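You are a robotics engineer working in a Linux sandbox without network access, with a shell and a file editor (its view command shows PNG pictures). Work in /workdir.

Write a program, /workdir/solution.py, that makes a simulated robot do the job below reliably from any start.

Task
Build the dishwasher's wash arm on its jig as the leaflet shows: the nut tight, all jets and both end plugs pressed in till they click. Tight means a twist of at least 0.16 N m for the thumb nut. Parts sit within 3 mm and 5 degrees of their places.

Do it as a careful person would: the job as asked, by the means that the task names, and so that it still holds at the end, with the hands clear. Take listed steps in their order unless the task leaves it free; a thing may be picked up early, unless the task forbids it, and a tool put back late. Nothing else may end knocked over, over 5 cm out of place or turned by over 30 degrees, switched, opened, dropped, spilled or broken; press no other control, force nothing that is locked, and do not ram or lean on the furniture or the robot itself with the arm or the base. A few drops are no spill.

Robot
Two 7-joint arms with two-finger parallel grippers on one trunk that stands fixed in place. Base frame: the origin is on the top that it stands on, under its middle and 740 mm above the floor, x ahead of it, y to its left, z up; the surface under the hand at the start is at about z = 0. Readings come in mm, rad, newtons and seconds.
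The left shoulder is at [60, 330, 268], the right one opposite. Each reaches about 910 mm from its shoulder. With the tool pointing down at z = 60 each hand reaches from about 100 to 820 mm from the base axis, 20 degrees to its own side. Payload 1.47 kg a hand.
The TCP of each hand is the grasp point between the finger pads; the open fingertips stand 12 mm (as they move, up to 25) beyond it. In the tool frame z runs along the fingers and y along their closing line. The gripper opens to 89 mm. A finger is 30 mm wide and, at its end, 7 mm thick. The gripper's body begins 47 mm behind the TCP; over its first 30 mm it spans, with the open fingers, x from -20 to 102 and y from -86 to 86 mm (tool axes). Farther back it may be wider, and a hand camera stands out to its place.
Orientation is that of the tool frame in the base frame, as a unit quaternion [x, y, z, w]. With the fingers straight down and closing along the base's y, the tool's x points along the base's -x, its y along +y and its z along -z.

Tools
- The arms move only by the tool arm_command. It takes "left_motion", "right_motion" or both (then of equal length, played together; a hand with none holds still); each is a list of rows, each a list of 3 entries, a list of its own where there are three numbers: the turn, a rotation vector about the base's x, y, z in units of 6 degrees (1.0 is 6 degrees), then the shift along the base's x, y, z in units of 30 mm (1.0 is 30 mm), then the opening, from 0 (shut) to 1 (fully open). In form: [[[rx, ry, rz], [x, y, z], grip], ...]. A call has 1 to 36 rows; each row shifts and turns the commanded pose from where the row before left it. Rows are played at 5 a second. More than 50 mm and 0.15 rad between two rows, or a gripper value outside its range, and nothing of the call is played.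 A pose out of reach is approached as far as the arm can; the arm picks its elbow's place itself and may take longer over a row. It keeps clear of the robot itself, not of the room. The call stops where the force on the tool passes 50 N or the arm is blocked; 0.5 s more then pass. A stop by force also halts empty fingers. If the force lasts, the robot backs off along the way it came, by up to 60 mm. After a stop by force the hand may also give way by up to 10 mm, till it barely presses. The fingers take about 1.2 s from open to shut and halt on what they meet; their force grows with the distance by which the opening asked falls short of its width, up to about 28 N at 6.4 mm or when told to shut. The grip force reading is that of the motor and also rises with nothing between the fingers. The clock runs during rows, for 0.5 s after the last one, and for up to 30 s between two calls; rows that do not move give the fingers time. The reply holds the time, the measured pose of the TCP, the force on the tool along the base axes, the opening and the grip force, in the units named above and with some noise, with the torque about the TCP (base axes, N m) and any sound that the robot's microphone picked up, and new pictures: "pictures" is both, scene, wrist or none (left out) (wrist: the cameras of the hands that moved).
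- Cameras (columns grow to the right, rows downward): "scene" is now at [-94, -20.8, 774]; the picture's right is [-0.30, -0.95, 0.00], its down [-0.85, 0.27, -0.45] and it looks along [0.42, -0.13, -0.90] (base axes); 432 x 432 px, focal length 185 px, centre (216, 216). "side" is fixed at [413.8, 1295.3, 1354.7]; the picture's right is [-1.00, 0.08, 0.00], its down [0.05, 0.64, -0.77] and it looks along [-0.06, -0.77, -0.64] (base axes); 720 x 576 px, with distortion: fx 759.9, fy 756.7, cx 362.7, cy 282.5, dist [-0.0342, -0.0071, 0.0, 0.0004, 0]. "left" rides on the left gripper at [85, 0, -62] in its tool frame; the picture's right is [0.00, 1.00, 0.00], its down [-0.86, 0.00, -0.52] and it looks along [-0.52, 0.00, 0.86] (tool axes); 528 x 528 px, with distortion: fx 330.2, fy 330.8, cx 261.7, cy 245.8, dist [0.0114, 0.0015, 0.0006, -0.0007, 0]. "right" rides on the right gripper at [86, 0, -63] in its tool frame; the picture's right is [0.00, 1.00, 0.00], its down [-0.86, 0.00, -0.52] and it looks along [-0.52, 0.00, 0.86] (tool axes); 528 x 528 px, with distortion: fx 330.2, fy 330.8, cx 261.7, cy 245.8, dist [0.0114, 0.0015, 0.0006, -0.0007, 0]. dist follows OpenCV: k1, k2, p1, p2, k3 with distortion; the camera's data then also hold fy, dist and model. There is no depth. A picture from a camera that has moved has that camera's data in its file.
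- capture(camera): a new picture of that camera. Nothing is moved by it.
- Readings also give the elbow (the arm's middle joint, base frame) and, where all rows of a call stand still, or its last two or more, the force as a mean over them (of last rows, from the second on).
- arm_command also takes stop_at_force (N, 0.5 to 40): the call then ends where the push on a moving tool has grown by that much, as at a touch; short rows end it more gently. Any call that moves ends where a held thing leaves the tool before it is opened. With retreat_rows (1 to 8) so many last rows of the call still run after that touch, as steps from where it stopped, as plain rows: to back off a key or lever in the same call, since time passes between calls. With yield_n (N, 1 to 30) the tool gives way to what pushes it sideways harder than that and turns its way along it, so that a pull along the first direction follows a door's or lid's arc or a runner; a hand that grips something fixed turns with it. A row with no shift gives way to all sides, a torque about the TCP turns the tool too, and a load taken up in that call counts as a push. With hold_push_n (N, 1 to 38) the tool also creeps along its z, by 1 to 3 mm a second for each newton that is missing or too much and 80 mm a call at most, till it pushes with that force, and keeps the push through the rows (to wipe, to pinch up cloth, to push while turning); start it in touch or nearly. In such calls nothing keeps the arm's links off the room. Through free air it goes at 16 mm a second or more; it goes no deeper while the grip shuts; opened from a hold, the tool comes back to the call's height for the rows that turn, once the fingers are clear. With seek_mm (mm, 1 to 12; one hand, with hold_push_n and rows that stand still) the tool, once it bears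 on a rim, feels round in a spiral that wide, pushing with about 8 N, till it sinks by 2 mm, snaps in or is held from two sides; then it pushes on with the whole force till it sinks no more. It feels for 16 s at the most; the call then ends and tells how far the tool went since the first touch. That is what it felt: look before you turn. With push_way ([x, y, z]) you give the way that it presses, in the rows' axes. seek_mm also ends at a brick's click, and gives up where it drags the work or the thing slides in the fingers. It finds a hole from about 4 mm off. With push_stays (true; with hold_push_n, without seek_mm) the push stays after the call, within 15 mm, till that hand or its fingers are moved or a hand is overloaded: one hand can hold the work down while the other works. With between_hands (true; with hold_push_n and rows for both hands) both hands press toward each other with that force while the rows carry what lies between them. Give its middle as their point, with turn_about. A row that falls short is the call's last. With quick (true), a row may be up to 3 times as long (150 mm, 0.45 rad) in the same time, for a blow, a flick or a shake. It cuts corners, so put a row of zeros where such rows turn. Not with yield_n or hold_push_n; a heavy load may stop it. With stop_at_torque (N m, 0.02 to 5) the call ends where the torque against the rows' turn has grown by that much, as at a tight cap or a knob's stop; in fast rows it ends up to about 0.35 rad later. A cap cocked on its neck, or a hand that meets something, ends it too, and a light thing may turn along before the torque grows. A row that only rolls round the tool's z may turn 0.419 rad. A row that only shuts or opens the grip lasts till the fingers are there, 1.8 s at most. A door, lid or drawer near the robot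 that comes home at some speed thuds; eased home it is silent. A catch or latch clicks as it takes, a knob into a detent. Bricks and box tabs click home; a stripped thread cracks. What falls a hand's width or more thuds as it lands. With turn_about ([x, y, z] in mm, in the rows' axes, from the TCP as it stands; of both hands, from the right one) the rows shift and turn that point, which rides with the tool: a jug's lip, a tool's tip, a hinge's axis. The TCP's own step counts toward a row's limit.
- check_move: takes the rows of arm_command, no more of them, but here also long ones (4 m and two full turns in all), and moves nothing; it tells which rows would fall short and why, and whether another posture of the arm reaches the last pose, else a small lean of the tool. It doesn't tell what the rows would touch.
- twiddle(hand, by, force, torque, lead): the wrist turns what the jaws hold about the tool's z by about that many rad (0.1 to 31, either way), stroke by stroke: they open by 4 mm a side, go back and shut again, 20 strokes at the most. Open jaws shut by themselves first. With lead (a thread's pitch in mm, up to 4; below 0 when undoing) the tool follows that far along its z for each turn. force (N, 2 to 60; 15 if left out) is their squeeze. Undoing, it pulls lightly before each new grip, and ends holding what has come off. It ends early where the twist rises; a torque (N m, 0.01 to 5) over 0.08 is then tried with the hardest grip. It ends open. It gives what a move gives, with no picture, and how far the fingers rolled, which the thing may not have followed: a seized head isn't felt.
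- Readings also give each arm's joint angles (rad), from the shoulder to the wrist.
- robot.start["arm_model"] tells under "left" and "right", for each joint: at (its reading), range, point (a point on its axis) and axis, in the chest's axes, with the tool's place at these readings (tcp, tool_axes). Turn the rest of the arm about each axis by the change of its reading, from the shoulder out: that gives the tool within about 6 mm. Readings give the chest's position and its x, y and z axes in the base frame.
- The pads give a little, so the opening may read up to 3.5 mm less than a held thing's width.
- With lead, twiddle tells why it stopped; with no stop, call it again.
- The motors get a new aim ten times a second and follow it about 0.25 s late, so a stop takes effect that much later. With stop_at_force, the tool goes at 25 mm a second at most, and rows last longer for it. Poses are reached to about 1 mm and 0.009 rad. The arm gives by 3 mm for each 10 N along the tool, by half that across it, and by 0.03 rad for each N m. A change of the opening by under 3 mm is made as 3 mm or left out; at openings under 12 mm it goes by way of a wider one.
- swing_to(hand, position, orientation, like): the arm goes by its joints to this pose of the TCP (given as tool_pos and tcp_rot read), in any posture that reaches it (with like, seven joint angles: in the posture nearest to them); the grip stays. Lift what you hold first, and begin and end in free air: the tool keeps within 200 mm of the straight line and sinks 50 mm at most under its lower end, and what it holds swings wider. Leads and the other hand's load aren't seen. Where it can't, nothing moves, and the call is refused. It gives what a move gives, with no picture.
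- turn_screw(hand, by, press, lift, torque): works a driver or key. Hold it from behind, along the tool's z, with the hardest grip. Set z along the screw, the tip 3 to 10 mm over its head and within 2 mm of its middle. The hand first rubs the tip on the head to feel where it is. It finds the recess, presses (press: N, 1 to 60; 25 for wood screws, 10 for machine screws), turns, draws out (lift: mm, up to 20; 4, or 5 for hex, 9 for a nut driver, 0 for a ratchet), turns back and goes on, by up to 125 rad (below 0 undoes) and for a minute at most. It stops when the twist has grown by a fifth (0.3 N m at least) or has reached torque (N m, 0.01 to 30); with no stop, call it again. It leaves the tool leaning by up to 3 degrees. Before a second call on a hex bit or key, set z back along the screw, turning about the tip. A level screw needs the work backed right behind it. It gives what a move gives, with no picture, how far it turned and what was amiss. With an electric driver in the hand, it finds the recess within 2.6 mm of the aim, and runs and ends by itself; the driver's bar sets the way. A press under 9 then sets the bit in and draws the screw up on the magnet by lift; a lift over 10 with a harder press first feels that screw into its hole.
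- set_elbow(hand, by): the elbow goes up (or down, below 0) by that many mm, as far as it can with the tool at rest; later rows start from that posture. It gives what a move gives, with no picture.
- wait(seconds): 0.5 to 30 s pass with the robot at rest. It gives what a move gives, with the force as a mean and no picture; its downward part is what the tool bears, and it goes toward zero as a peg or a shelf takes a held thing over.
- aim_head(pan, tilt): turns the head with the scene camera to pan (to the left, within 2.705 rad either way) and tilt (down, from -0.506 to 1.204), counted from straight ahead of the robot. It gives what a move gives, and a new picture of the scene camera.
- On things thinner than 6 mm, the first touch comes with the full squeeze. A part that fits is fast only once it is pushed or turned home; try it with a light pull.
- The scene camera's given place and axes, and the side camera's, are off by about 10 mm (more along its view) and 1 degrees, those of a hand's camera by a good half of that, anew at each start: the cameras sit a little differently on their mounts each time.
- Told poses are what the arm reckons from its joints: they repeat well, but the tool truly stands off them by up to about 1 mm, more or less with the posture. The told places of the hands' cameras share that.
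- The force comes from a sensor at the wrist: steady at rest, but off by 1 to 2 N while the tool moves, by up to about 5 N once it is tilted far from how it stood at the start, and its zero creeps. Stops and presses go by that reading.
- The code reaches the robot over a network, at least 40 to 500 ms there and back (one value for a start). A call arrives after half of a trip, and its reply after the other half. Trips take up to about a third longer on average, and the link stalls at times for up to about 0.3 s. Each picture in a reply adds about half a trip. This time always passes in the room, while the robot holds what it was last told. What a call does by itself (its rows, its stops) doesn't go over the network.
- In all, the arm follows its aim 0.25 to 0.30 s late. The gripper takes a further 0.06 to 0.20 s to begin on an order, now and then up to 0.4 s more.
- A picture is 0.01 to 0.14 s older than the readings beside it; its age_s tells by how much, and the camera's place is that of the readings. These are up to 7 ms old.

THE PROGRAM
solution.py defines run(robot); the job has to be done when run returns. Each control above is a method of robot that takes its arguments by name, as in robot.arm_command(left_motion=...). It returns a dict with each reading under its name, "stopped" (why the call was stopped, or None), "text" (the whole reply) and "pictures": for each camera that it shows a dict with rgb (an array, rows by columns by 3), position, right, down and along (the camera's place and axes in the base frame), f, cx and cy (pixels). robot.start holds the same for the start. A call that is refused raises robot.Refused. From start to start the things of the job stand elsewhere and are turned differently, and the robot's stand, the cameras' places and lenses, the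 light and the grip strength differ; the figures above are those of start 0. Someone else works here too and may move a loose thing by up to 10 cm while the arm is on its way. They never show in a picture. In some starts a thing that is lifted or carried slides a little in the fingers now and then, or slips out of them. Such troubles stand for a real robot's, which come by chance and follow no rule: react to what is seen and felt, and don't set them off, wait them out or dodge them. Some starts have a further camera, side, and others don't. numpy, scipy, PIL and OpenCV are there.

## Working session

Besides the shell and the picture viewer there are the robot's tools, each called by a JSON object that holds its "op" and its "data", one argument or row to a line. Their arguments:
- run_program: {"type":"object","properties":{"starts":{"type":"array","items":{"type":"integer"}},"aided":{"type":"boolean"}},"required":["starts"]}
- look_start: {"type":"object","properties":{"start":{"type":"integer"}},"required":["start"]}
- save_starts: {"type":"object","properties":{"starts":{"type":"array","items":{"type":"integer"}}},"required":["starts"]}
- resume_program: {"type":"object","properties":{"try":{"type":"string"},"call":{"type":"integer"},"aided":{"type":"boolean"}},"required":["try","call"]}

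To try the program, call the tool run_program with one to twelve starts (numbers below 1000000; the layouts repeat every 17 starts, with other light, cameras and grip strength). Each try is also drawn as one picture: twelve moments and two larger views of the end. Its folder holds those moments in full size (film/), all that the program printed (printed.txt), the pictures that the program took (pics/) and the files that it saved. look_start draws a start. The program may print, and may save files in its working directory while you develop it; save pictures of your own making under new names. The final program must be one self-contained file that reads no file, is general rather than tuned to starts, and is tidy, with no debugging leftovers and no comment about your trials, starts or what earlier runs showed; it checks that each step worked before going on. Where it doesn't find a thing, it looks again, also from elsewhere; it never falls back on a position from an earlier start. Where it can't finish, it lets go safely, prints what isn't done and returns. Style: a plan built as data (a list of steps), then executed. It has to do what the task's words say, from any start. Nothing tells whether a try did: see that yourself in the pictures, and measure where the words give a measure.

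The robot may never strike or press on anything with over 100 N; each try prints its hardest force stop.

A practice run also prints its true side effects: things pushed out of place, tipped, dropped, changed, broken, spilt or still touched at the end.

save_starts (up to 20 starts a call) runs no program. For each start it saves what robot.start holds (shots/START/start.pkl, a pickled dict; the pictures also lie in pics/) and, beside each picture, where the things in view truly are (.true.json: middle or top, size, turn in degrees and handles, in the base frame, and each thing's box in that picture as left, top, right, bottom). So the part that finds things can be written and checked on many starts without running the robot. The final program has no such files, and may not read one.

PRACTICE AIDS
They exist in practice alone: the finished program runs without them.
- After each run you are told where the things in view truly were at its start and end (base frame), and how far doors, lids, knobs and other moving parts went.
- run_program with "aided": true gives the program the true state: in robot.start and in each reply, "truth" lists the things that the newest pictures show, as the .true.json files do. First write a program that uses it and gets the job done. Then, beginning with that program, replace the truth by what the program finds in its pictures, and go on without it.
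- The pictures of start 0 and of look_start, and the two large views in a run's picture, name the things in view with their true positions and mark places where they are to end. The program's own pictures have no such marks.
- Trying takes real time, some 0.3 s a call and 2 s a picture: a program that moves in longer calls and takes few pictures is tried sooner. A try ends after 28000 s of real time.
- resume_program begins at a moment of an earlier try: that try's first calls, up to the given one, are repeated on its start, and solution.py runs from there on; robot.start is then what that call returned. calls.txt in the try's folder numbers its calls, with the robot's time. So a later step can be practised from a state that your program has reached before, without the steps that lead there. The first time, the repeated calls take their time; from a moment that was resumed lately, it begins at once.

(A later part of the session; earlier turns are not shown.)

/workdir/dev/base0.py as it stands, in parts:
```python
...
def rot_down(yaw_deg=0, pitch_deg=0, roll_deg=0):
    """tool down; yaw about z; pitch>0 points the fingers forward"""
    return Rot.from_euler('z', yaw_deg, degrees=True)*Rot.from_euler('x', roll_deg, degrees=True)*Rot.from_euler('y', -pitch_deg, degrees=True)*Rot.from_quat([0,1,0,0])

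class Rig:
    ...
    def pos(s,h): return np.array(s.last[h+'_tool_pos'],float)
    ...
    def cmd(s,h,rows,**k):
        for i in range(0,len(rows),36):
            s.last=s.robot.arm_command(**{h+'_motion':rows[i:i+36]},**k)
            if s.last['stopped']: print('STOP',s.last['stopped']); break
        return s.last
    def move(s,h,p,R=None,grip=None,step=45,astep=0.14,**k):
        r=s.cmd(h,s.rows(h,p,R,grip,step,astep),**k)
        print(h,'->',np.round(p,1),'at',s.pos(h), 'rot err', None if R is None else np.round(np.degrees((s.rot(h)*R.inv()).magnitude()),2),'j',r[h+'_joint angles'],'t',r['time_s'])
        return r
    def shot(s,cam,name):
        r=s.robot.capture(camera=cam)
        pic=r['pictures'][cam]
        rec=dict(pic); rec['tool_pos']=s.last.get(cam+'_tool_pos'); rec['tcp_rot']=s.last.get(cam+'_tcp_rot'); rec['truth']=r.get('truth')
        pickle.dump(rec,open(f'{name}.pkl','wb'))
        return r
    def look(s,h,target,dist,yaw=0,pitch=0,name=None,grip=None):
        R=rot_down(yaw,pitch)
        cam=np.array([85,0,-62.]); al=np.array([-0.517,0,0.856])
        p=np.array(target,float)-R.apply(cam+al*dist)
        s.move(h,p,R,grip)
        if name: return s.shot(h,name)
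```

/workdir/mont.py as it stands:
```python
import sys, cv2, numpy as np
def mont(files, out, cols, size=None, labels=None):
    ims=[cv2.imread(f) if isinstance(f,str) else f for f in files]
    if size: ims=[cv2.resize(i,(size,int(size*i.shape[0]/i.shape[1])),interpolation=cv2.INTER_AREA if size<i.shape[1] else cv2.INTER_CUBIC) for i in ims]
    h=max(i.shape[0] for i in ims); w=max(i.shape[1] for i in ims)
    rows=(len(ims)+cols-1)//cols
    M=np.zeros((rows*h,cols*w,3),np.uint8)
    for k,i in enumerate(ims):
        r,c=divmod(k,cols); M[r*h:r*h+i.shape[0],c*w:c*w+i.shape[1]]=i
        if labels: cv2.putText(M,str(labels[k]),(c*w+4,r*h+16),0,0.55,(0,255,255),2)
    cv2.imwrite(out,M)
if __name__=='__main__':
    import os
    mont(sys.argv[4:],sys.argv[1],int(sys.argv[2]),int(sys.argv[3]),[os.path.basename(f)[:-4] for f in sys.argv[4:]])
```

{"op": "run_program", "data": {
  "starts": [0],
  "aided": true
}}

```text
start 0: the program ran to its end; ended at 34 s after 34 calls; force stops 0; side effects: none; picture: runs/003_start0/film.png
truly, at the start (base frame, mm): wash arm middle [241.0, -221.0, 12.0], turned -88.0 degrees; bearing ring middle [242.0, 63.0, 5.0], turned 36.0 degrees; bearing ring middle [147.0, 42.0, 5.0], turned -150.0 degrees; blue jet middle [249.0, -468.0, 19.0], turned -90.0 degrees; blue jet middle [293.0, -512.0, 19.0], turned -90.0 degrees; blue jet middle [337.0, -468.0, 19.0], turned -90.0 degrees; blue jet middle [337.0, -512.0, 19.0], turned -90.0 degrees; blue jet middle [381.0, -468.0, 19.0], turned -90.0 degrees; blue jet middle [249.0, -512.0, 19.0], turned -90.0 degrees; orange jet middle [293.0, -468.0, 19.0], turned -90.0 degrees; orange jet middle [381.0, -512.0, 19.0], turned -90.0 degrees; end plug middle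 [447.0, 33.0, 10.0], turned -94.0 degrees; end plug middle [495.0, 150.0, 10.0], turned -85.0 degrees; thumb nut middle [434.0, -157.0, 9.0], turned -172.0 degrees; wash arm leaflet middle [582.0, -138.0, 133.0], turned -90.0 degrees; pan support middle [345.0, 300.0, 31.0], turned -70.0 degrees
truly, at the end (base frame, mm): wash arm middle [241.0, -221.0, 12.0], turned -88.0 degrees; bearing ring middle [242.0, 63.0, 5.0], turned 36.0 degrees; bearing ring middle [147.0, 42.0, 5.0], turned -150.0 degrees; blue jet middle [249.0, -468.0, 19.0], turned -90.0 degrees; blue jet middle [293.0, -512.0, 19.0], turned -90.0 degrees; blue jet middle [337.0, -468.0, 19.0], turned -90.0 degrees; blue jet middle [381.0, -468.0, 19.0], turned -90.0 degrees; blue jet middle [249.0, -512.0, 19.0], turned -90.0 degrees; orange jet middle [293.0, -468.0, 19.0], turned -90.0 degrees; orange jet middle [381.0, -512.0, 19.0], turned -90.0 degrees; end plug middle [447.0, 33.0, 10.0], turned -94.0 degrees; end plug middle [495.0, 150.0, 10.0], turned -85.0 degrees; thumb nut middle [434.0, -157.0, 9.0], turned -172.0 degrees; wash arm leaflet middle [582.0, -138.0, 133.0], turned -90.0 degrees; pan support middle [345.0, 300.0, 31.0], turned -70.0 degrees; small burner head middle [178.0, 390.0, 13.0], turned 75.0 degrees
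me': 'pan support', 'centre': [345.0, 300.0, 31.0], 'size': [138.0, 138.0, 62.0], 'yaw': -70.0, 'tilt': 0, 'foot_top_z': [0.0, 62.0]}]
left -> [300   0 330] at [2.995e+02 3.000e-01 3.302e+02] rot err None j [0.623, -0.257, 0.279, 2.004, 0.068, 1.382, -2.26] t 1.4
left -> [ 379.2 -138.   298.6] at [ 378.9 -138.8  297.9] rot err 0.12 j [0.702, 0.154, 0.443, 1.758, -0.517, 1.108, -1.805] t 3.0
taken
dict_keys(['stopped', 'text', 'taken', 'truth', 'pictures'])
left -> [515.5 -60.  275.6] at [515.9 -59.8 276.1] rot err 0.33 j [0.503, 0.206, 0.33, 1.77, -0.476, 0.927, -2.086] t 4.6
left -> [ 515.5 -220.   275.6] at [ 516.5 -219.5  275.4] rot err 0.17 j [0.803, 0.723, 0.333, 1.007, -0.623, 1.255, -1.965] t 6.1
left -> [ 476.2 -220.   173.8] at [ 475.7 -220.3  174.2] rot err 0.42 j [0.747, 0.744, 0.382, 1.222, -0.541, 1.124, -1.908] t 7.4
left -> [476.2 -60.  173.8] at [475.9 -60.  173.6] rot err 0.29 j [0.45, 0.286, 0.389, 1.916, -0.405, 0.815, -2.07] t 9.3
left -> [ 282.7 -150.   236.3] at [ 282.1 -150.2  236.1] rot err 0.13 j [0.536, 0.346, 0.6, 1.637, 0.042, 1.332, -2.039] t 11.0
left -> [ 326.9 -200.   142.1] at [ 327.3 -199.7  141.4] rot err 0.41 j [0.707, 0.552, 0.494, 1.611, -0.286, 1.061, -1.861] t 12.4
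left -> [332.1 -80.  123.5] at [331.7 -79.7 124.5] rot err 0.43 j [0.466, 0.23, 0.538, 2.11, -0.155, 0.833, -2.047] t 13.8
left -> [236.  -15.6  94.9] at [236.  -16.   93.7] rot err 0.26 j [-0.679, 1.15, 1.682, 2.597, -1.347, 1.026, -2.777] t 18.1
left -> [260.9  63.   69.1] at [261.3  62.7  68.9] rot err 0.26 j [-0.799, 0.944, 1.623, 2.548, -0.953, 1.082, -1.567] t 21.2
left -> [465.9  33.   74.1] at [465.9  33.   73.6] rot err 0.1 j [-0.468, 1.049, 1.342, 1.873, -0.935, 1.286, -1.934] t 22.9
left -> [300 200 300] at [299.6 200.6 300.4] rot err 0.28 j [-1.408, 1.141, 2.438, 2.384, -0.642, 1.744, -1.88] t 25.4
right -> [ 315.8 -490.   130.7] at [ 316.2 -489.7  131. ] rot err 0.21 j [-1.025, -0.358, 0.518, 2.632, 0.103, 0.974, 2.529] t 27.6
right -> [ 252.7 -330.   102.8] at [ 252.5 -330.7  101.7] rot err 0.61 j [-0.569, -0.824, 0.66, 2.964, 0.483, 1.127, 2.751] t 29.1
right -> [ 252.7 -220.   102.8] at [ 252.6 -219.9  104.3] rot err 0.21 j [-0.461, -0.909, 0.96, 2.857, 0.784, 1.258, 2.955] t 30.4
right -> [ 346.7 -320.   122.8] at [ 346.5 -320.3  122.5] rot err 0.47 j [-0.937, -0.552, 0.955, 2.648, 0.494, 1.082, 2.752] t 32.1
right -> [ 425.9 -157.   102.1] at [ 426.3 -155.7  101.3] rot err 0.67 j [-1.157, -0.698, 1.545, 2.382, 0.867, 0.998, 2.957] t 33.9
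```

```bash
cd /workdir; ls runs/003_start0 runs/003_start0/pics; cat runs/003_start0/calls.txt | head -20; cat > pv.py <<'E'
import sys,pickle,cv2,numpy as np
from mont import mont
d=sys.argv[1]; cols=int(sys.argv[2]); size=int(sys.argv[3]); names=sys.argv[4:]
ims=[cv2.rotate(pickle.load(open(f'{d}/{n}.pkl','rb'))['rgb'][:,:,::-1].copy(),cv2.ROTATE_180) for n in names]
mont(ims,'v/a.png',cols,size,names)
E
python3 pv.py runs/003_start0 2 900 leaf_a leaf_b leaf_d leaf_c
```

```text
runs/003_start0:
arm1.pkl
arm2.pkl
armend.pkl
calls.txt
cradle.pkl
cradle2.pkl
film
film.png
jets.pkl
jig.pkl
leaf.pkl
leaf_a.pkl
leaf_b.pkl
leaf_c.pkl
leaf_d.pkl
nut.pkl
pics
plug.pkl
printed.txt
ring.pkl
solution.py
spindle.pkl

runs/003_start0/pics:
000_left.json
000_left.png
000_right.json
000_right.png
000_scene.json
000_scene.png
000_side.json
000_side.png
003_left.json
003_left.png
005_left.json
005_left.png
008_left.json
008_left.png
010_left.json
010_left.png
012_left.json
012_left.png
014_left.json
014_left.png
017_left.json
017_left.png
019_left.json
019_left.png
022_left.json
022_left.png
024_left.json
024_left.png
026_left.json
026_left.png
030_right.json
030_right.png
032_right.json
032_right.png
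034_right.json
034_right.png
037_right.json
037_right.png
039_right.json
039_right.png
1 1.4 s arm_command
2 3.0 s arm_command
3 3.1 s capture
4 4.6 s arm_command
5 4.6 s capture
6 6.1 s arm_command
7 6.1 s capture
8 7.4 s arm_command
9 7.7 s capture
10 9.3 s arm_command
11 9.3 s capture
12 11.0 s arm_command
13 11.1 s capture
14 12.4 s arm_command
15 12.5 s capture
16 13.8 s arm_command
17 13.8 s capture
18 18.1 s arm_command
19 18.1 s capture
20 21.2 s arm_command
```

View /workdir/v/a.png

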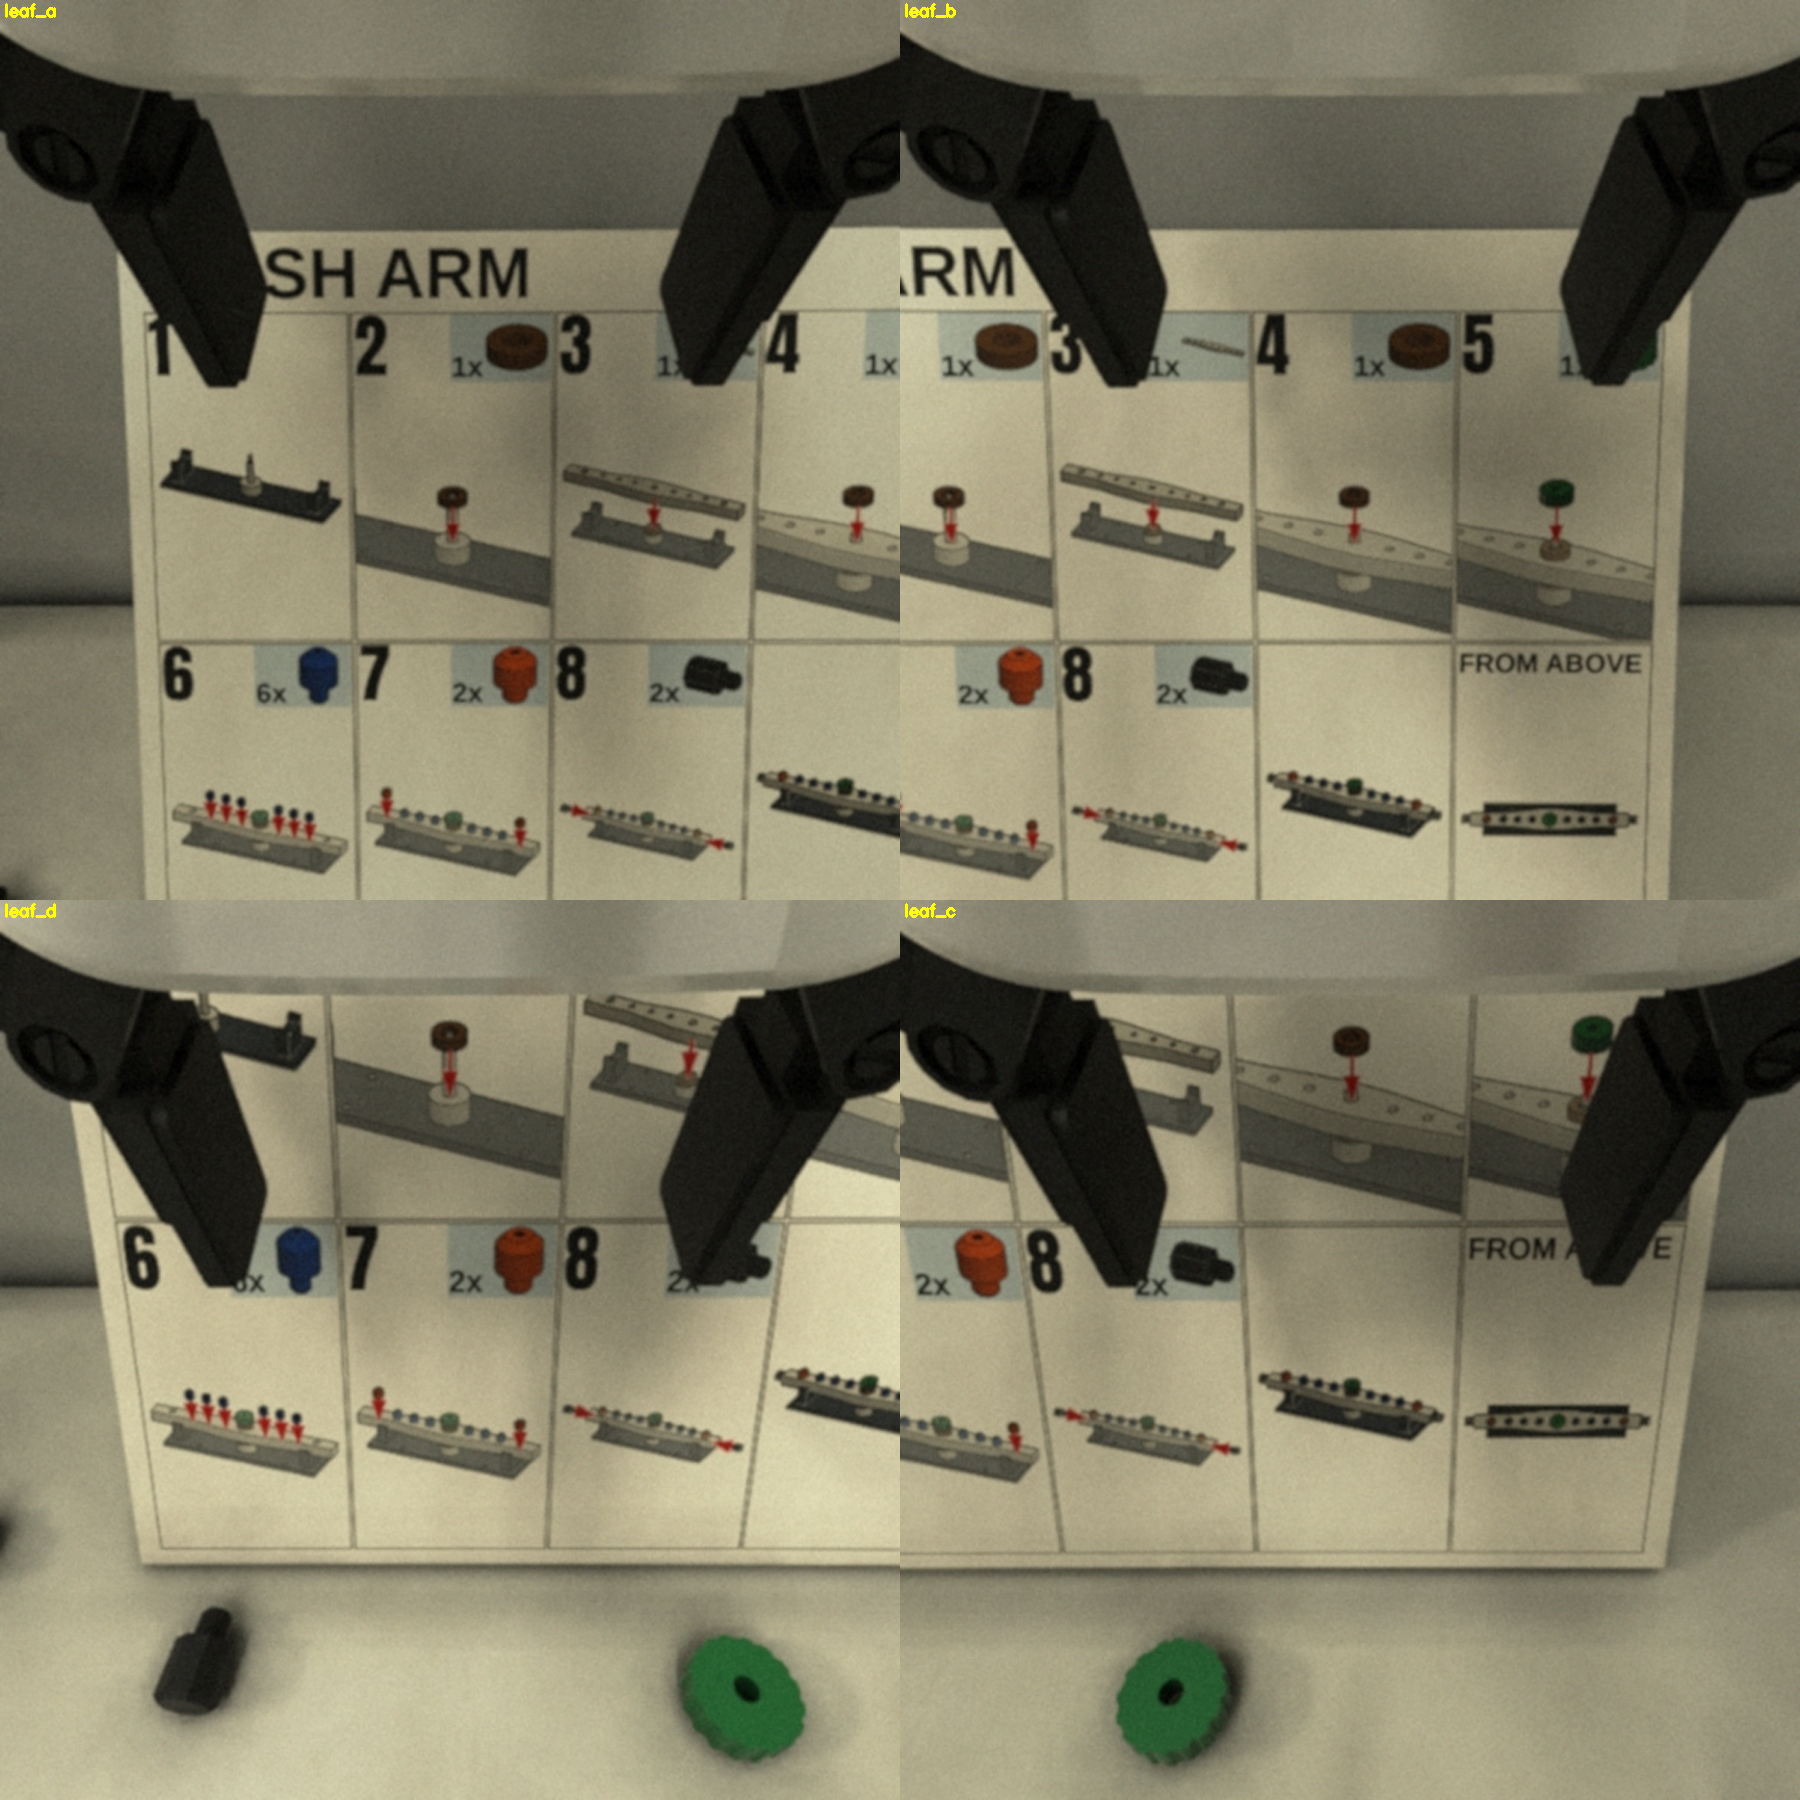

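```bash
cd /workdir; python3 pv.py runs/003_start0 3 620 jig spindle cradle armend ring plug jets arm1 cradle2
```

```text
(no output)
```

View /workdir/v/a.png

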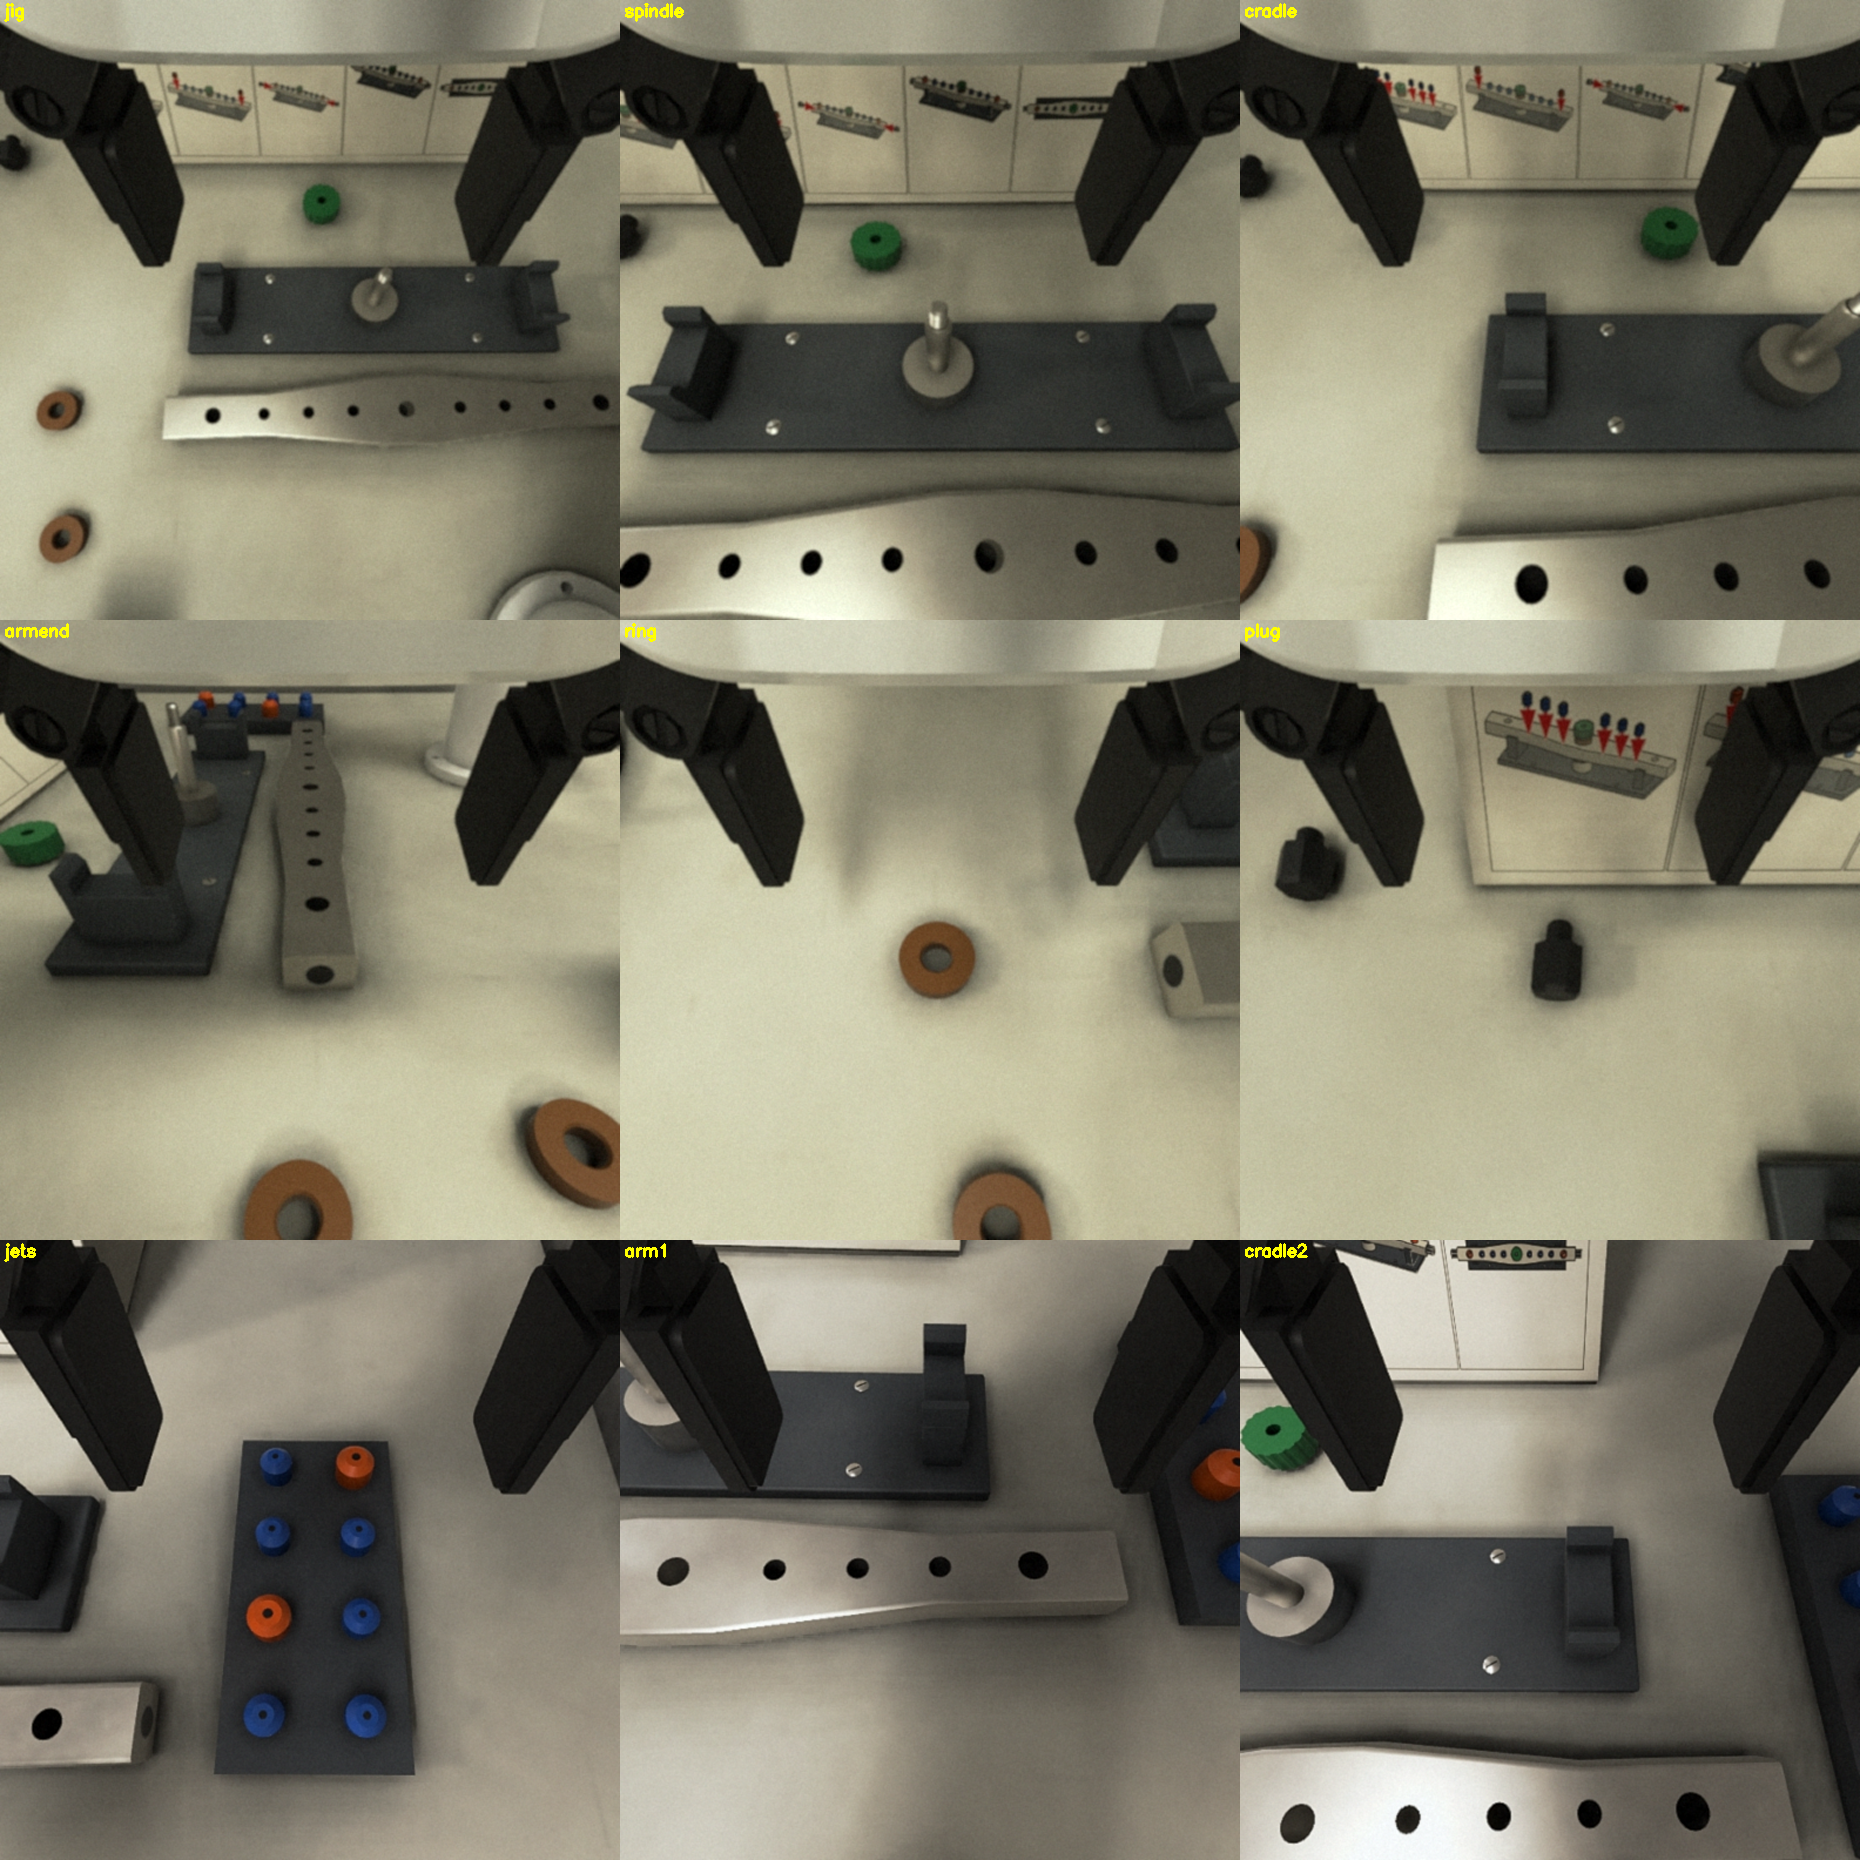

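```bash
cd /workdir; cat > dev/e2.py <<'E'
def swing(g,h,p,R,like=None):
    k={} if like is None else dict(like=like)
    g.last=g.robot.swing_to(hand=h,position=[float(v) for v in p],orientation=list(R.as_quat()),**k)
    print('swing',h,p,g.pos(h),g.last[h+'_joint angles'],g.last['time_s'])
def run(robot):
    g=Rig(robot)
    g.move('left',[330,50,200],rot_down(0))
    for i in range(3):
        g.last=robot.wait(seconds=0.5); print(g.pos('left'),g.last['left_tcp_rot'])
    for i in range(3):
        g.cmd('left',[[[0,0,0],[0,0,0],1]]); print('zero',g.pos('left'),g.last['left_tcp_rot'])
    for i in range(4):
        g.cmd('left',[[[0,0,0],[0.01,0,0],1]]); print('+0.3',g.pos('left'),g.last['left_tcp_rot'])
    for i in range(3):
        g.cmd('left',[[[0,0,0],[-0.1,0,0],1]]); print('-3',g.pos('left'),g.last['left_tcp_rot'])
    print(g.last['text'])
    print(robot.check_move(right_motion=[[[0,0,15],[5,10,0],1]])['text'])
    swing(g,'right',[330,-330,250],rot_down(90),[0,-0.5,0,2,0,1.4,1.5])
    g.move('left',[360,0,170],rot_down(0))
    g.look('right',[340,0,240],330,90,59,'gside')
    print('L',g.pos('left'),g.last['left_tcp_rot'])
    g.move('left',[340,0,170],rot_down(90))
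    for o in [1,0.6,0.4,0.2,0]:
        g.move('left',[340,0,170],rot_down(90),grip=o); g.last=robot.wait(seconds=1)
        print('open',o,g.last['left_gripper_width'],g.last['left_grip_force'],g.pos('left'))
        g.shot('right',f'gfront{int(o*10)}')
    g.move('right',[330,-330,250],rot_down(90))
    # fingertip length against opening
    for o in [0,0.2,0.35,0.5,0.7,1]:
        g.move('left',[330,100,35],rot_down(0),grip=o); g.last=robot.wait(seconds=1)
        r=g.move('left',[330,100,5],rot_down(0),step=1,stop_at_force=3)
        print('touch',o,r['left_gripper_width'],g.pos('left'),r['left_contact_force'])
        if o==0: print(r['text'])
        r=g.last=robot.wait(seconds=0.5); print('   ',g.pos('left'),r['left_contact_force'])
        g.move('left',[330,100,35],rot_down(0))
    g.move('left',[330,200,300],rot_down(0))
    k=0
    for tgt,d,yaw,pitch in [([280,-200,30],300,90,-20),([280,-200,30],260,45,0),([280,-200,30],260,135,0),([280,-200,30],250,180,-25),([260,-120,30],200,180,-25),([260,-300,30],200,180,-25),([280,-200,30],260,225,-10),([280,-200,30],260,270,-10),([280,-200,30],260,270,15)]:
        R=rot_down(yaw,pitch); p=np.array(tgt,float)-R.apply(np.array([85,0,-62.])+np.array([-0.517,0,0.856])*d)
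        g.move('right',p,R); g.last=robot.wait(seconds=0.5); g.shot('right',f'c{k}'); k+=1
    g.look('right',[340,-180,60],190,270,30,'spin_side')
    g.move('right',[340,-180,250],rot_down(180))
    g.move('right',[340,-180,250],rot_down(90))
    g.look('right',[447,33,10],150,90,10,'plug_side')
    g.look('right',[447,33,10],170,90,-31,'plug_top')
E
cat dev/base0.py dev/e2.py > solution.py
```

```text
(no output)
```

{"op": "run_program", "data": {
  "starts": [0],
  "aided": true
}}

```text
start 0: the program ran to its end; ended at 133 s after 102 calls; force stops 0; side effects: none; picture: runs/004_start0/film.png
truly, at the start (base frame, mm): wash arm middle [241.0, -221.0, 12.0], turned -88.0 degrees; bearing ring middle [242.0, 63.0, 5.0], turned 36.0 degrees; bearing ring middle [147.0, 42.0, 5.0], turned -150.0 degrees; blue jet middle [249.0, -468.0, 19.0], turned -90.0 degrees; blue jet middle [293.0, -512.0, 19.0], turned -90.0 degrees; blue jet middle [337.0, -468.0, 19.0], turned -90.0 degrees; blue jet middle [337.0, -512.0, 19.0], turned -90.0 degrees; blue jet middle [381.0, -468.0, 19.0], turned -90.0 degrees; blue jet middle [249.0, -512.0, 19.0], turned -90.0 degrees; orange jet middle [293.0, -468.0, 19.0], turned -90.0 degrees; orange jet middle [381.0, -512.0, 19.0], turned -90.0 degrees; end plug middle [447.0, 33.0, 10.0], turned -94.0 degrees; end plug middle [495.0, 150.0, 10.0], turned -85.0 degrees; thumb nut middle [434.0, -157.0, 9.0], turned -172.0 degrees; wash arm leaflet middle [582.0, -138.0, 133.0], turned -90.0 degrees; pan support middle [345.0, 300.0, 31.0], turned -70.0 degrees
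truly, at the end (base frame, mm): wash arm middle [241.0, -221.0, 12.0], turned -88.0 degrees; bearing ring middle [242.0, 63.0, 5.0], turned 36.0 degrees; bearing ring middle [147.0, 42.0, 5.0], turned -150.0 degrees; blue jet middle [249.0, -468.0, 19.0], turned -90.0 degrees; blue jet middle [293.0, -512.0, 19.0], turned -90.0 degrees; blue jet middle [337.0, -468.0, 19.0], turned -90.0 degrees; blue jet middle [381.0, -468.0, 19.0], turned -90.0 degrees; blue jet middle [249.0, -512.0, 19.0], turned -90.0 degrees; orange jet middle [293.0, -468.0, 19.0], turned -90.0 degrees; orange jet middle [381.0, -512.0, 19.0], turned -90.0 degrees; end plug middle [447.0, 33.0, 10.0], turned -94.0 degrees; end plug middle [495.0, 150.0, 10.0], turned -85.0 degrees; thumb nut middle [434.0, -157.0, 9.0], turned -172.0 degrees; wash arm leaflet middle [582.0, -138.0, 133.0], turned -90.0 degrees; pan support middle [345.0, 300.0, 31.0], turned -70.0 degrees; small burner head middle [178.0, 390.0, 13.0], turned 75.0 degrees
]
    [329.8 100.5  12.4] [0.0, 0.2, -0.2]
left -> [330 100  35] at [329.9  99.6  34.4] rot err 0.28 j [0.487, 0.038, 0.216, 2.667, -0.021, 0.435, -2.417] t 91.0
left -> [330 200 300] at [329.4 199.9 300.1] rot err 0.58 j [0.431, -0.625, 0.012, 2.389, 0.012, 1.372, -2.709] t 93.0
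right -> [ 280.  -199.2  237. ] at [ 279.8 -198.9  236.4] rot err 0.09 j [-0.363, -0.976, 0.871, 2.51, 0.346, 1.48, 1.724] t 94.6
right -> [ 245.1 -234.9  190.6] at [ 245.3 -235.   191.9] rot err 0.12 j [-0.396, -1.281, 0.675, 2.829, 0.642, 1.532, 2.155] t 97.7
right -> [ 314.9 -234.9  190.6] at [ 314.5 -234.7  190.2] rot err 0.18 j [-0.187, -0.77, 0.497, 2.723, 0.368, 1.15, 0.812] t 101.9
right -> [ 255.9 -200.   186.5] at [ 256.7 -200.3  187. ] rot err 0.31 j [0.377, -1.414, 0.56, 3.096, 0.37, 1.056, 0.464] t 105.2
right -> [ 230.5 -120.   136.7] at [ 230.1 -119.9  135.9] rot err 0.54 j [0.578, -0.937, 0.75, 3.04, 0.29, 0.709, 0.93] t 107.9
STOP stopped in row 2 (right hand): the arm was blocked (forearm on something outside); the commanded pose is now the measured one
right -> [ 230.5 -300.   136.7] at [ 231.5 -167.   136.4] rot err 0.83 j [1.216, -1.068, -0.195, 3.136, -0.695, 0.984, 1.468] t 111.2
STOP stopped in row 2 (right hand): the arm was blocked (forearm on something outside); the commanded pose is now the measured one
right -> [ 294.7 -185.3  196.7] at [ 232.8 -168.9  135.4] rot err 43.54 j [1.215, -1.063, -0.216, 3.131, -0.702, 0.988, 1.396] t 113.3
STOP stopped in row 2 (right hand): the arm was blocked (forearm on something outside); the commanded pose is now the measured one
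right -> [ 280.  -179.2  196.7] at [ 232.4 -170.7  133.7] rot err 85.8 j [1.216, -1.061, -0.218, 3.133, -0.705, 0.995, 1.374] t 115.4
right -> [ 280.  -110.7  172.3] at [ 280.6 -110.3  172.7] rot err 0.51 j [1.806, -0.463, -0.845, 2.471, -0.483, 1.279, -0.302] t 119.6
right -> [ 340.  -118.2  140.5] at [ 341.  -118.   141.3] rot err 0.3 j [1.873, 0.059, -1.025, 2.274, -0.309, 1.25, -0.571] t 121.7
right -> [ 340 -180  250] at [ 338.9 -180.5  249.6] rot err 0.28 j [1.339, -0.731, -0.679, 2.457, -0.443, 1.319, 0.915] t 124.9
right -> [ 340 -180  250] at [ 339.6 -180.8  249.8] rot err 0.3 j [0.988, -0.597, -0.415, 2.47, -0.239, 1.241, 2.283] t 127.9
right -> [447.   28.8  76.7] at [447.7  29.   77.1] rot err 0.36 j [1.11, 0.372, -0.41, 2.089, 0.464, 0.648, 1.939] t 129.9
right -> [447.   73.5  83.1] at [446.7  73.4  82.9] rot err 0.35 j [0.958, 0.826, -0.031, 1.257, -0.286, 1.506, 2.592] t 132.7
```

```bash
cd /workdir; head -c 6500 runs/004_start0/printed.txt; python3 pv.py runs/004_start0 3 600 gside gfront10 gfront6 gfront4 gfront0 spin_side
```

```text
left -> [330  50 200] at [329.2  50.7 199. ] rot err 0.11 j [0.569, -0.246, 0.223, 2.379, 0.063, 1.002, -2.389] t 1.6
[330.2  50.1 199.8] [0.0, 1.0, 0.0, 0.0]
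[330.2  50.1 199.9] [0.0, 1.0, 0.0, 0.0]
[330.2  50.1 199.9] [0.0, 1.0, 0.0, 0.0]
zero [330.2  50.1 199.9] [0.0, 1.0, 0.0, 0.0]
zero [330.2  50.1 199.9] [0.0, 1.0, 0.0, 0.0]
zero [330.2  50.1 199.9] [0.0, 1.0, 0.0, 0.0]
+0.3 [330.2  50.1 199.9] [0.0, 1.0, 0.0, 0.0]
+0.3 [330.2  50.1 199.9] [0.0, 1.0, 0.0, 0.0]
+0.3 [331.1  49.6 199.6] [0.0, 1.0, 0.0, 0.0]
+0.3 [331.   49.6 199.5] [0.0, 1.0, 0.0, 0.0]
-3 [327.6  49.9 199.4] [0.0, 1.0, 0.0, 0.0]
-3 [325.3  50.1 199.5] [0.0, 1.0, 0.0, 0.0]
-3 [322.3  50.4 199.5] [0.0, 1.0, 0.0, 0.0]
time_s: 13.2
left_tool_pos: [322.3, 50.4, 199.5]
left_tcp_rot: [0.0, 1.0, 0.0, 0.0]
left_contact_force: [-0.3, 0.0, -0.3]
left_wrist_torque: [0.01, -0.05, -0.02]
left_gripper_width: 88.8
left_grip_force: 0.1
left_joint angles: [0.576, -0.264, 0.229, 2.393, 0.07, 1.005, -2.381]
left_elbow: [31.0, 335.0, 564.0]
right_tool_pos: [152.7, -608.6, 339.6]
right_tcp_rot: [0.0, 1.0, 0.0, 0.0]
right_contact_force: [0.0, 0.0, 0.1]
right_wrist_torque: [0.01, 0.01, 0.0]
right_gripper_width: 88.8
right_grip_force: 0.1
right_joint angles: [-1.201, -0.628, -0.033, 2.278, -0.019, 1.492, 1.915]
right_elbow: [11.0, -210.1, 536.1]
left joints allow a turn about the tool's z of: [0.698, -6.109]
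chest position: [-0.0, 0.2, 268.3]
chest axes: [[1.0, 0.0, 0.0], [0.0, 1.0, 0.0], [0.0, 0.0, 1.0]]
head pan, tilt: [-0.305, 1.11]
every row is in reach
swing right [330, -330, 250] [ 329.6 -329.5  249.7] [-0.52, -0.799, 0.407, 2.58, 0.295, 1.333, 1.271] 14.9
left -> [360   0 170] at [359.8  -0.4 170.5] rot err 0.26 j [0.574, -0.007, 0.26, 2.222, 0.002, 0.93, -2.309] t 16.0
right -> [ 340.  -233.1  280.2] at [ 340.8 -233.2  280.8] rot err 0.31 j [-0.375, -0.517, -0.014, 2.602, 0.909, 1.592, 0.935] t 18.2
L [ 3.597e+02 -3.000e-01  1.704e+02] [0.0, 1.0, 0.0, 0.0]
left -> [340   0 170] at [ 3.405e+02 -1.000e-01  1.709e+02] rot err 0.23 j [0.559, -0.054, 0.307, 2.272, 0.019, 0.92, -0.716] t 21.3
left -> [340   0 170] at [ 3.403e+02 -1.000e-01  1.695e+02] rot err 0.16 j [0.559, -0.052, 0.307, 2.274, 0.017, 0.916, -0.717] t 22.1
open 1 88.8 0.1 [ 3.403e+02 -2.000e-01  1.696e+02]
left -> [340   0 170] at [ 3.401e+02 -2.000e-01  1.696e+02] rot err 0.47 j [0.559, -0.047, 0.305, 2.267, 0.021, 0.927, -0.721] t 25.2
open 0.6 52.8 0.1 [ 3.401e+02 -2.000e-01  1.696e+02]
left -> [340   0 170] at [ 3.399e+02 -1.000e-01  1.706e+02] rot err 0.16 j [0.559, -0.054, 0.307, 2.274, 0.019, 0.92, -0.717] t 28.2
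open 0.4 36.0 0.0 [ 3.399e+02 -2.000e-01  1.706e+02]
left -> [340   0 170] at [3.400e+02 1.000e-01 1.695e+02] rot err 0.41 j [0.557, -0.056, 0.304, 2.279, 0.028, 0.909, -0.728] t 31.2
open 0.2 18.0 0.1 [340.   -0.  169.5]
left -> [340   0 170] at [3.400e+02 3.000e-01 1.704e+02] rot err 0.16 j [0.559, -0.054, 0.307, 2.274, 0.019, 0.918, -0.719] t 34.3
open 0 0.0 23.1 [3.400e+02 3.000e-01 1.704e+02]
right -> [ 330 -330  250] at [ 329.2 -330.6  250.3] rot err 0.16 j [-0.511, -0.801, 0.394, 2.583, 0.29, 1.332, 1.271] t 38.2
left -> [330 100  35] at [330.  100.1  34.7] rot err 0.34 j [0.504, 0.038, 0.199, 2.663, -0.023, 0.443, -2.421] t 41.2
STOP stopped in row 12 (left hand): the force on the tool changed by as much as was asked; the commanded pose now lies on the row's line, as far along as the tool got
left -> [330 100   5] at [330.   99.9  24.3] rot err 0.26 j [0.504, 0.077, 0.195, 2.665, -0.044, 0.405, -2.403] t 45.8
touch 0 0.0 [330.   99.9  24.3] [-0.2, 0.1, -0.2]
time_s: 45.8
left_tool_pos: [330.0, 99.9, 24.3]
left_tcp_rot: [0.001, 1.0, 0.002, 0.0]
left_contact_force: [-0.2, 0.1, -0.2]
left_wrist_torque: [0.0, -0.04, 0.0]
left_gripper_width: 0.0
left_grip_force: 23.2
left_joint angles: [0.504, 0.077, 0.195, 2.665, -0.044, 0.405, -2.403]
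left_elbow: [119.9, 286.0, 556.0]
right_tool_pos: [329.2, -330.2, 250.3]
right_tcp_rot: [-0.707, 0.707, 0.001, 0.001]
right_contact_force: [0.0, 0.1, -0.2]
right_wrist_torque: [-0.01, 0.0, 0.01]
right_gripper_width: 88.8
right_grip_force: 0.0
right_joint angles: [-0.511, -0.801, 0.394, 2.583, 0.29, 1.332, 1.271]
right_elbow: [-84.1, -226.0, 506.9]
left joints allow a turn about the tool's z of: [0.698, -5.411]
chest position: [-0.0, 0.2, 268.3]
chest axes: [[1.0, 0.0, 0.0], [0.0, 1.0, 0.0], [0.0, 0.0, 1.0]]
head pan, tilt: [-0.305, 1.11]
stopped in row 12 (left hand): the force on the tool changed by as much as was asked; the commanded pose now lies on the row's line, as far along as the tool got
    [330.   99.9  24.3] [-0.2, 0.1, -0.2]
left -> [330 100  35] at [329.7 100.4  35.3] rot err 0.57 j [0.501, 0.031, 0.202, 2.676, -0.009, 0.428, -2.431] t 47.7
left -> [330 100  35] at [330.9 100.   35.3] rot err 0.28 j [0.501, 0.038, 0.201, 2.662, -0.024, 0.445, -2.419] t 49.0
STOP stopped in row 12 (left hand): the force on the tool changed by as much as was asked; the commanded pose now lies on the row's line, as far along as the tool got
left -> [330 100   5] at [330.3  99.6  25.3] rot err 0.26 j [0.501, 0.073, 0.199, 2.663, -0.042, 0.41, -2.405] t 53.6
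touch 0.2 18.0 [330.3  99.6  25.3] [0.0, 0.4, 0.2]
    [330.3  99.6  25.3] [0.0, 0.2, 0.1]
left -> [330 100  35] at [329.8 100.1  34.4] rot err 0.26 j [0.499, 0.04, 0.204, 2.665, -0.024, 0.442, -2.417] t 55.4
left -> [330 100  35] at [329.8 100.3  35.7] rot err 0.34 j [0.497, 0.035, 0.204, 2.667, -0.003, 0.44, -2.438] t 56.8
STOP stopped in row 13 (left hand): the force on the tool changed by as much as was asked; the commanded pose now lies on the row's line, as far along as the tool got
left -> [330 100   5] at [330.1 100.1  25.1] rot err 0.34 j [0.496, 0.073, 0.201, 2.667, -0.024, 0.403, -2.424] t 61.5
touch 0.35 30.8 [330.1 100.1  25.1] [-0.3, 0.1, 0.2]
    [330.1 100.1  25.1] [0.0, 0.2, 0.2]
left -> [330 100  35] at [329.9  99.9  34.7] rot err 0.49 j [0.499, 0.035, 0.204, 2.67, -0.033, 0.431, -2.41] t 63.4
left -> [330 100  35] at [330.1  99.7  34.8] rot err 0.51 j [0.499, 0.04, 0.204, 2.663, -0.024, 0.443, -2.409] t 64.8
STOP stopped in row 14 (left hand): the force on the tool changed by as much as was asked; the commanded pose now lies on the row's line, as far along as the tool got
left -> [330 100   5] at [330.5  99.9  23.8] rot err 0.34 j [0.496, 0.079, 0.202, 2.665, -0.028, 0.4, -2.421] t 69.8
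touch 0.5 43.9 [330.5  99.9  23.8] [-0.1, 0.0, 0.3]
    [330.5  99.9  23.8] [0.0, 0.1, 0.2]
left -> [330 100  35] at [329.  100.2  35. ] rot err 0.23 j [0.496, 0.
```

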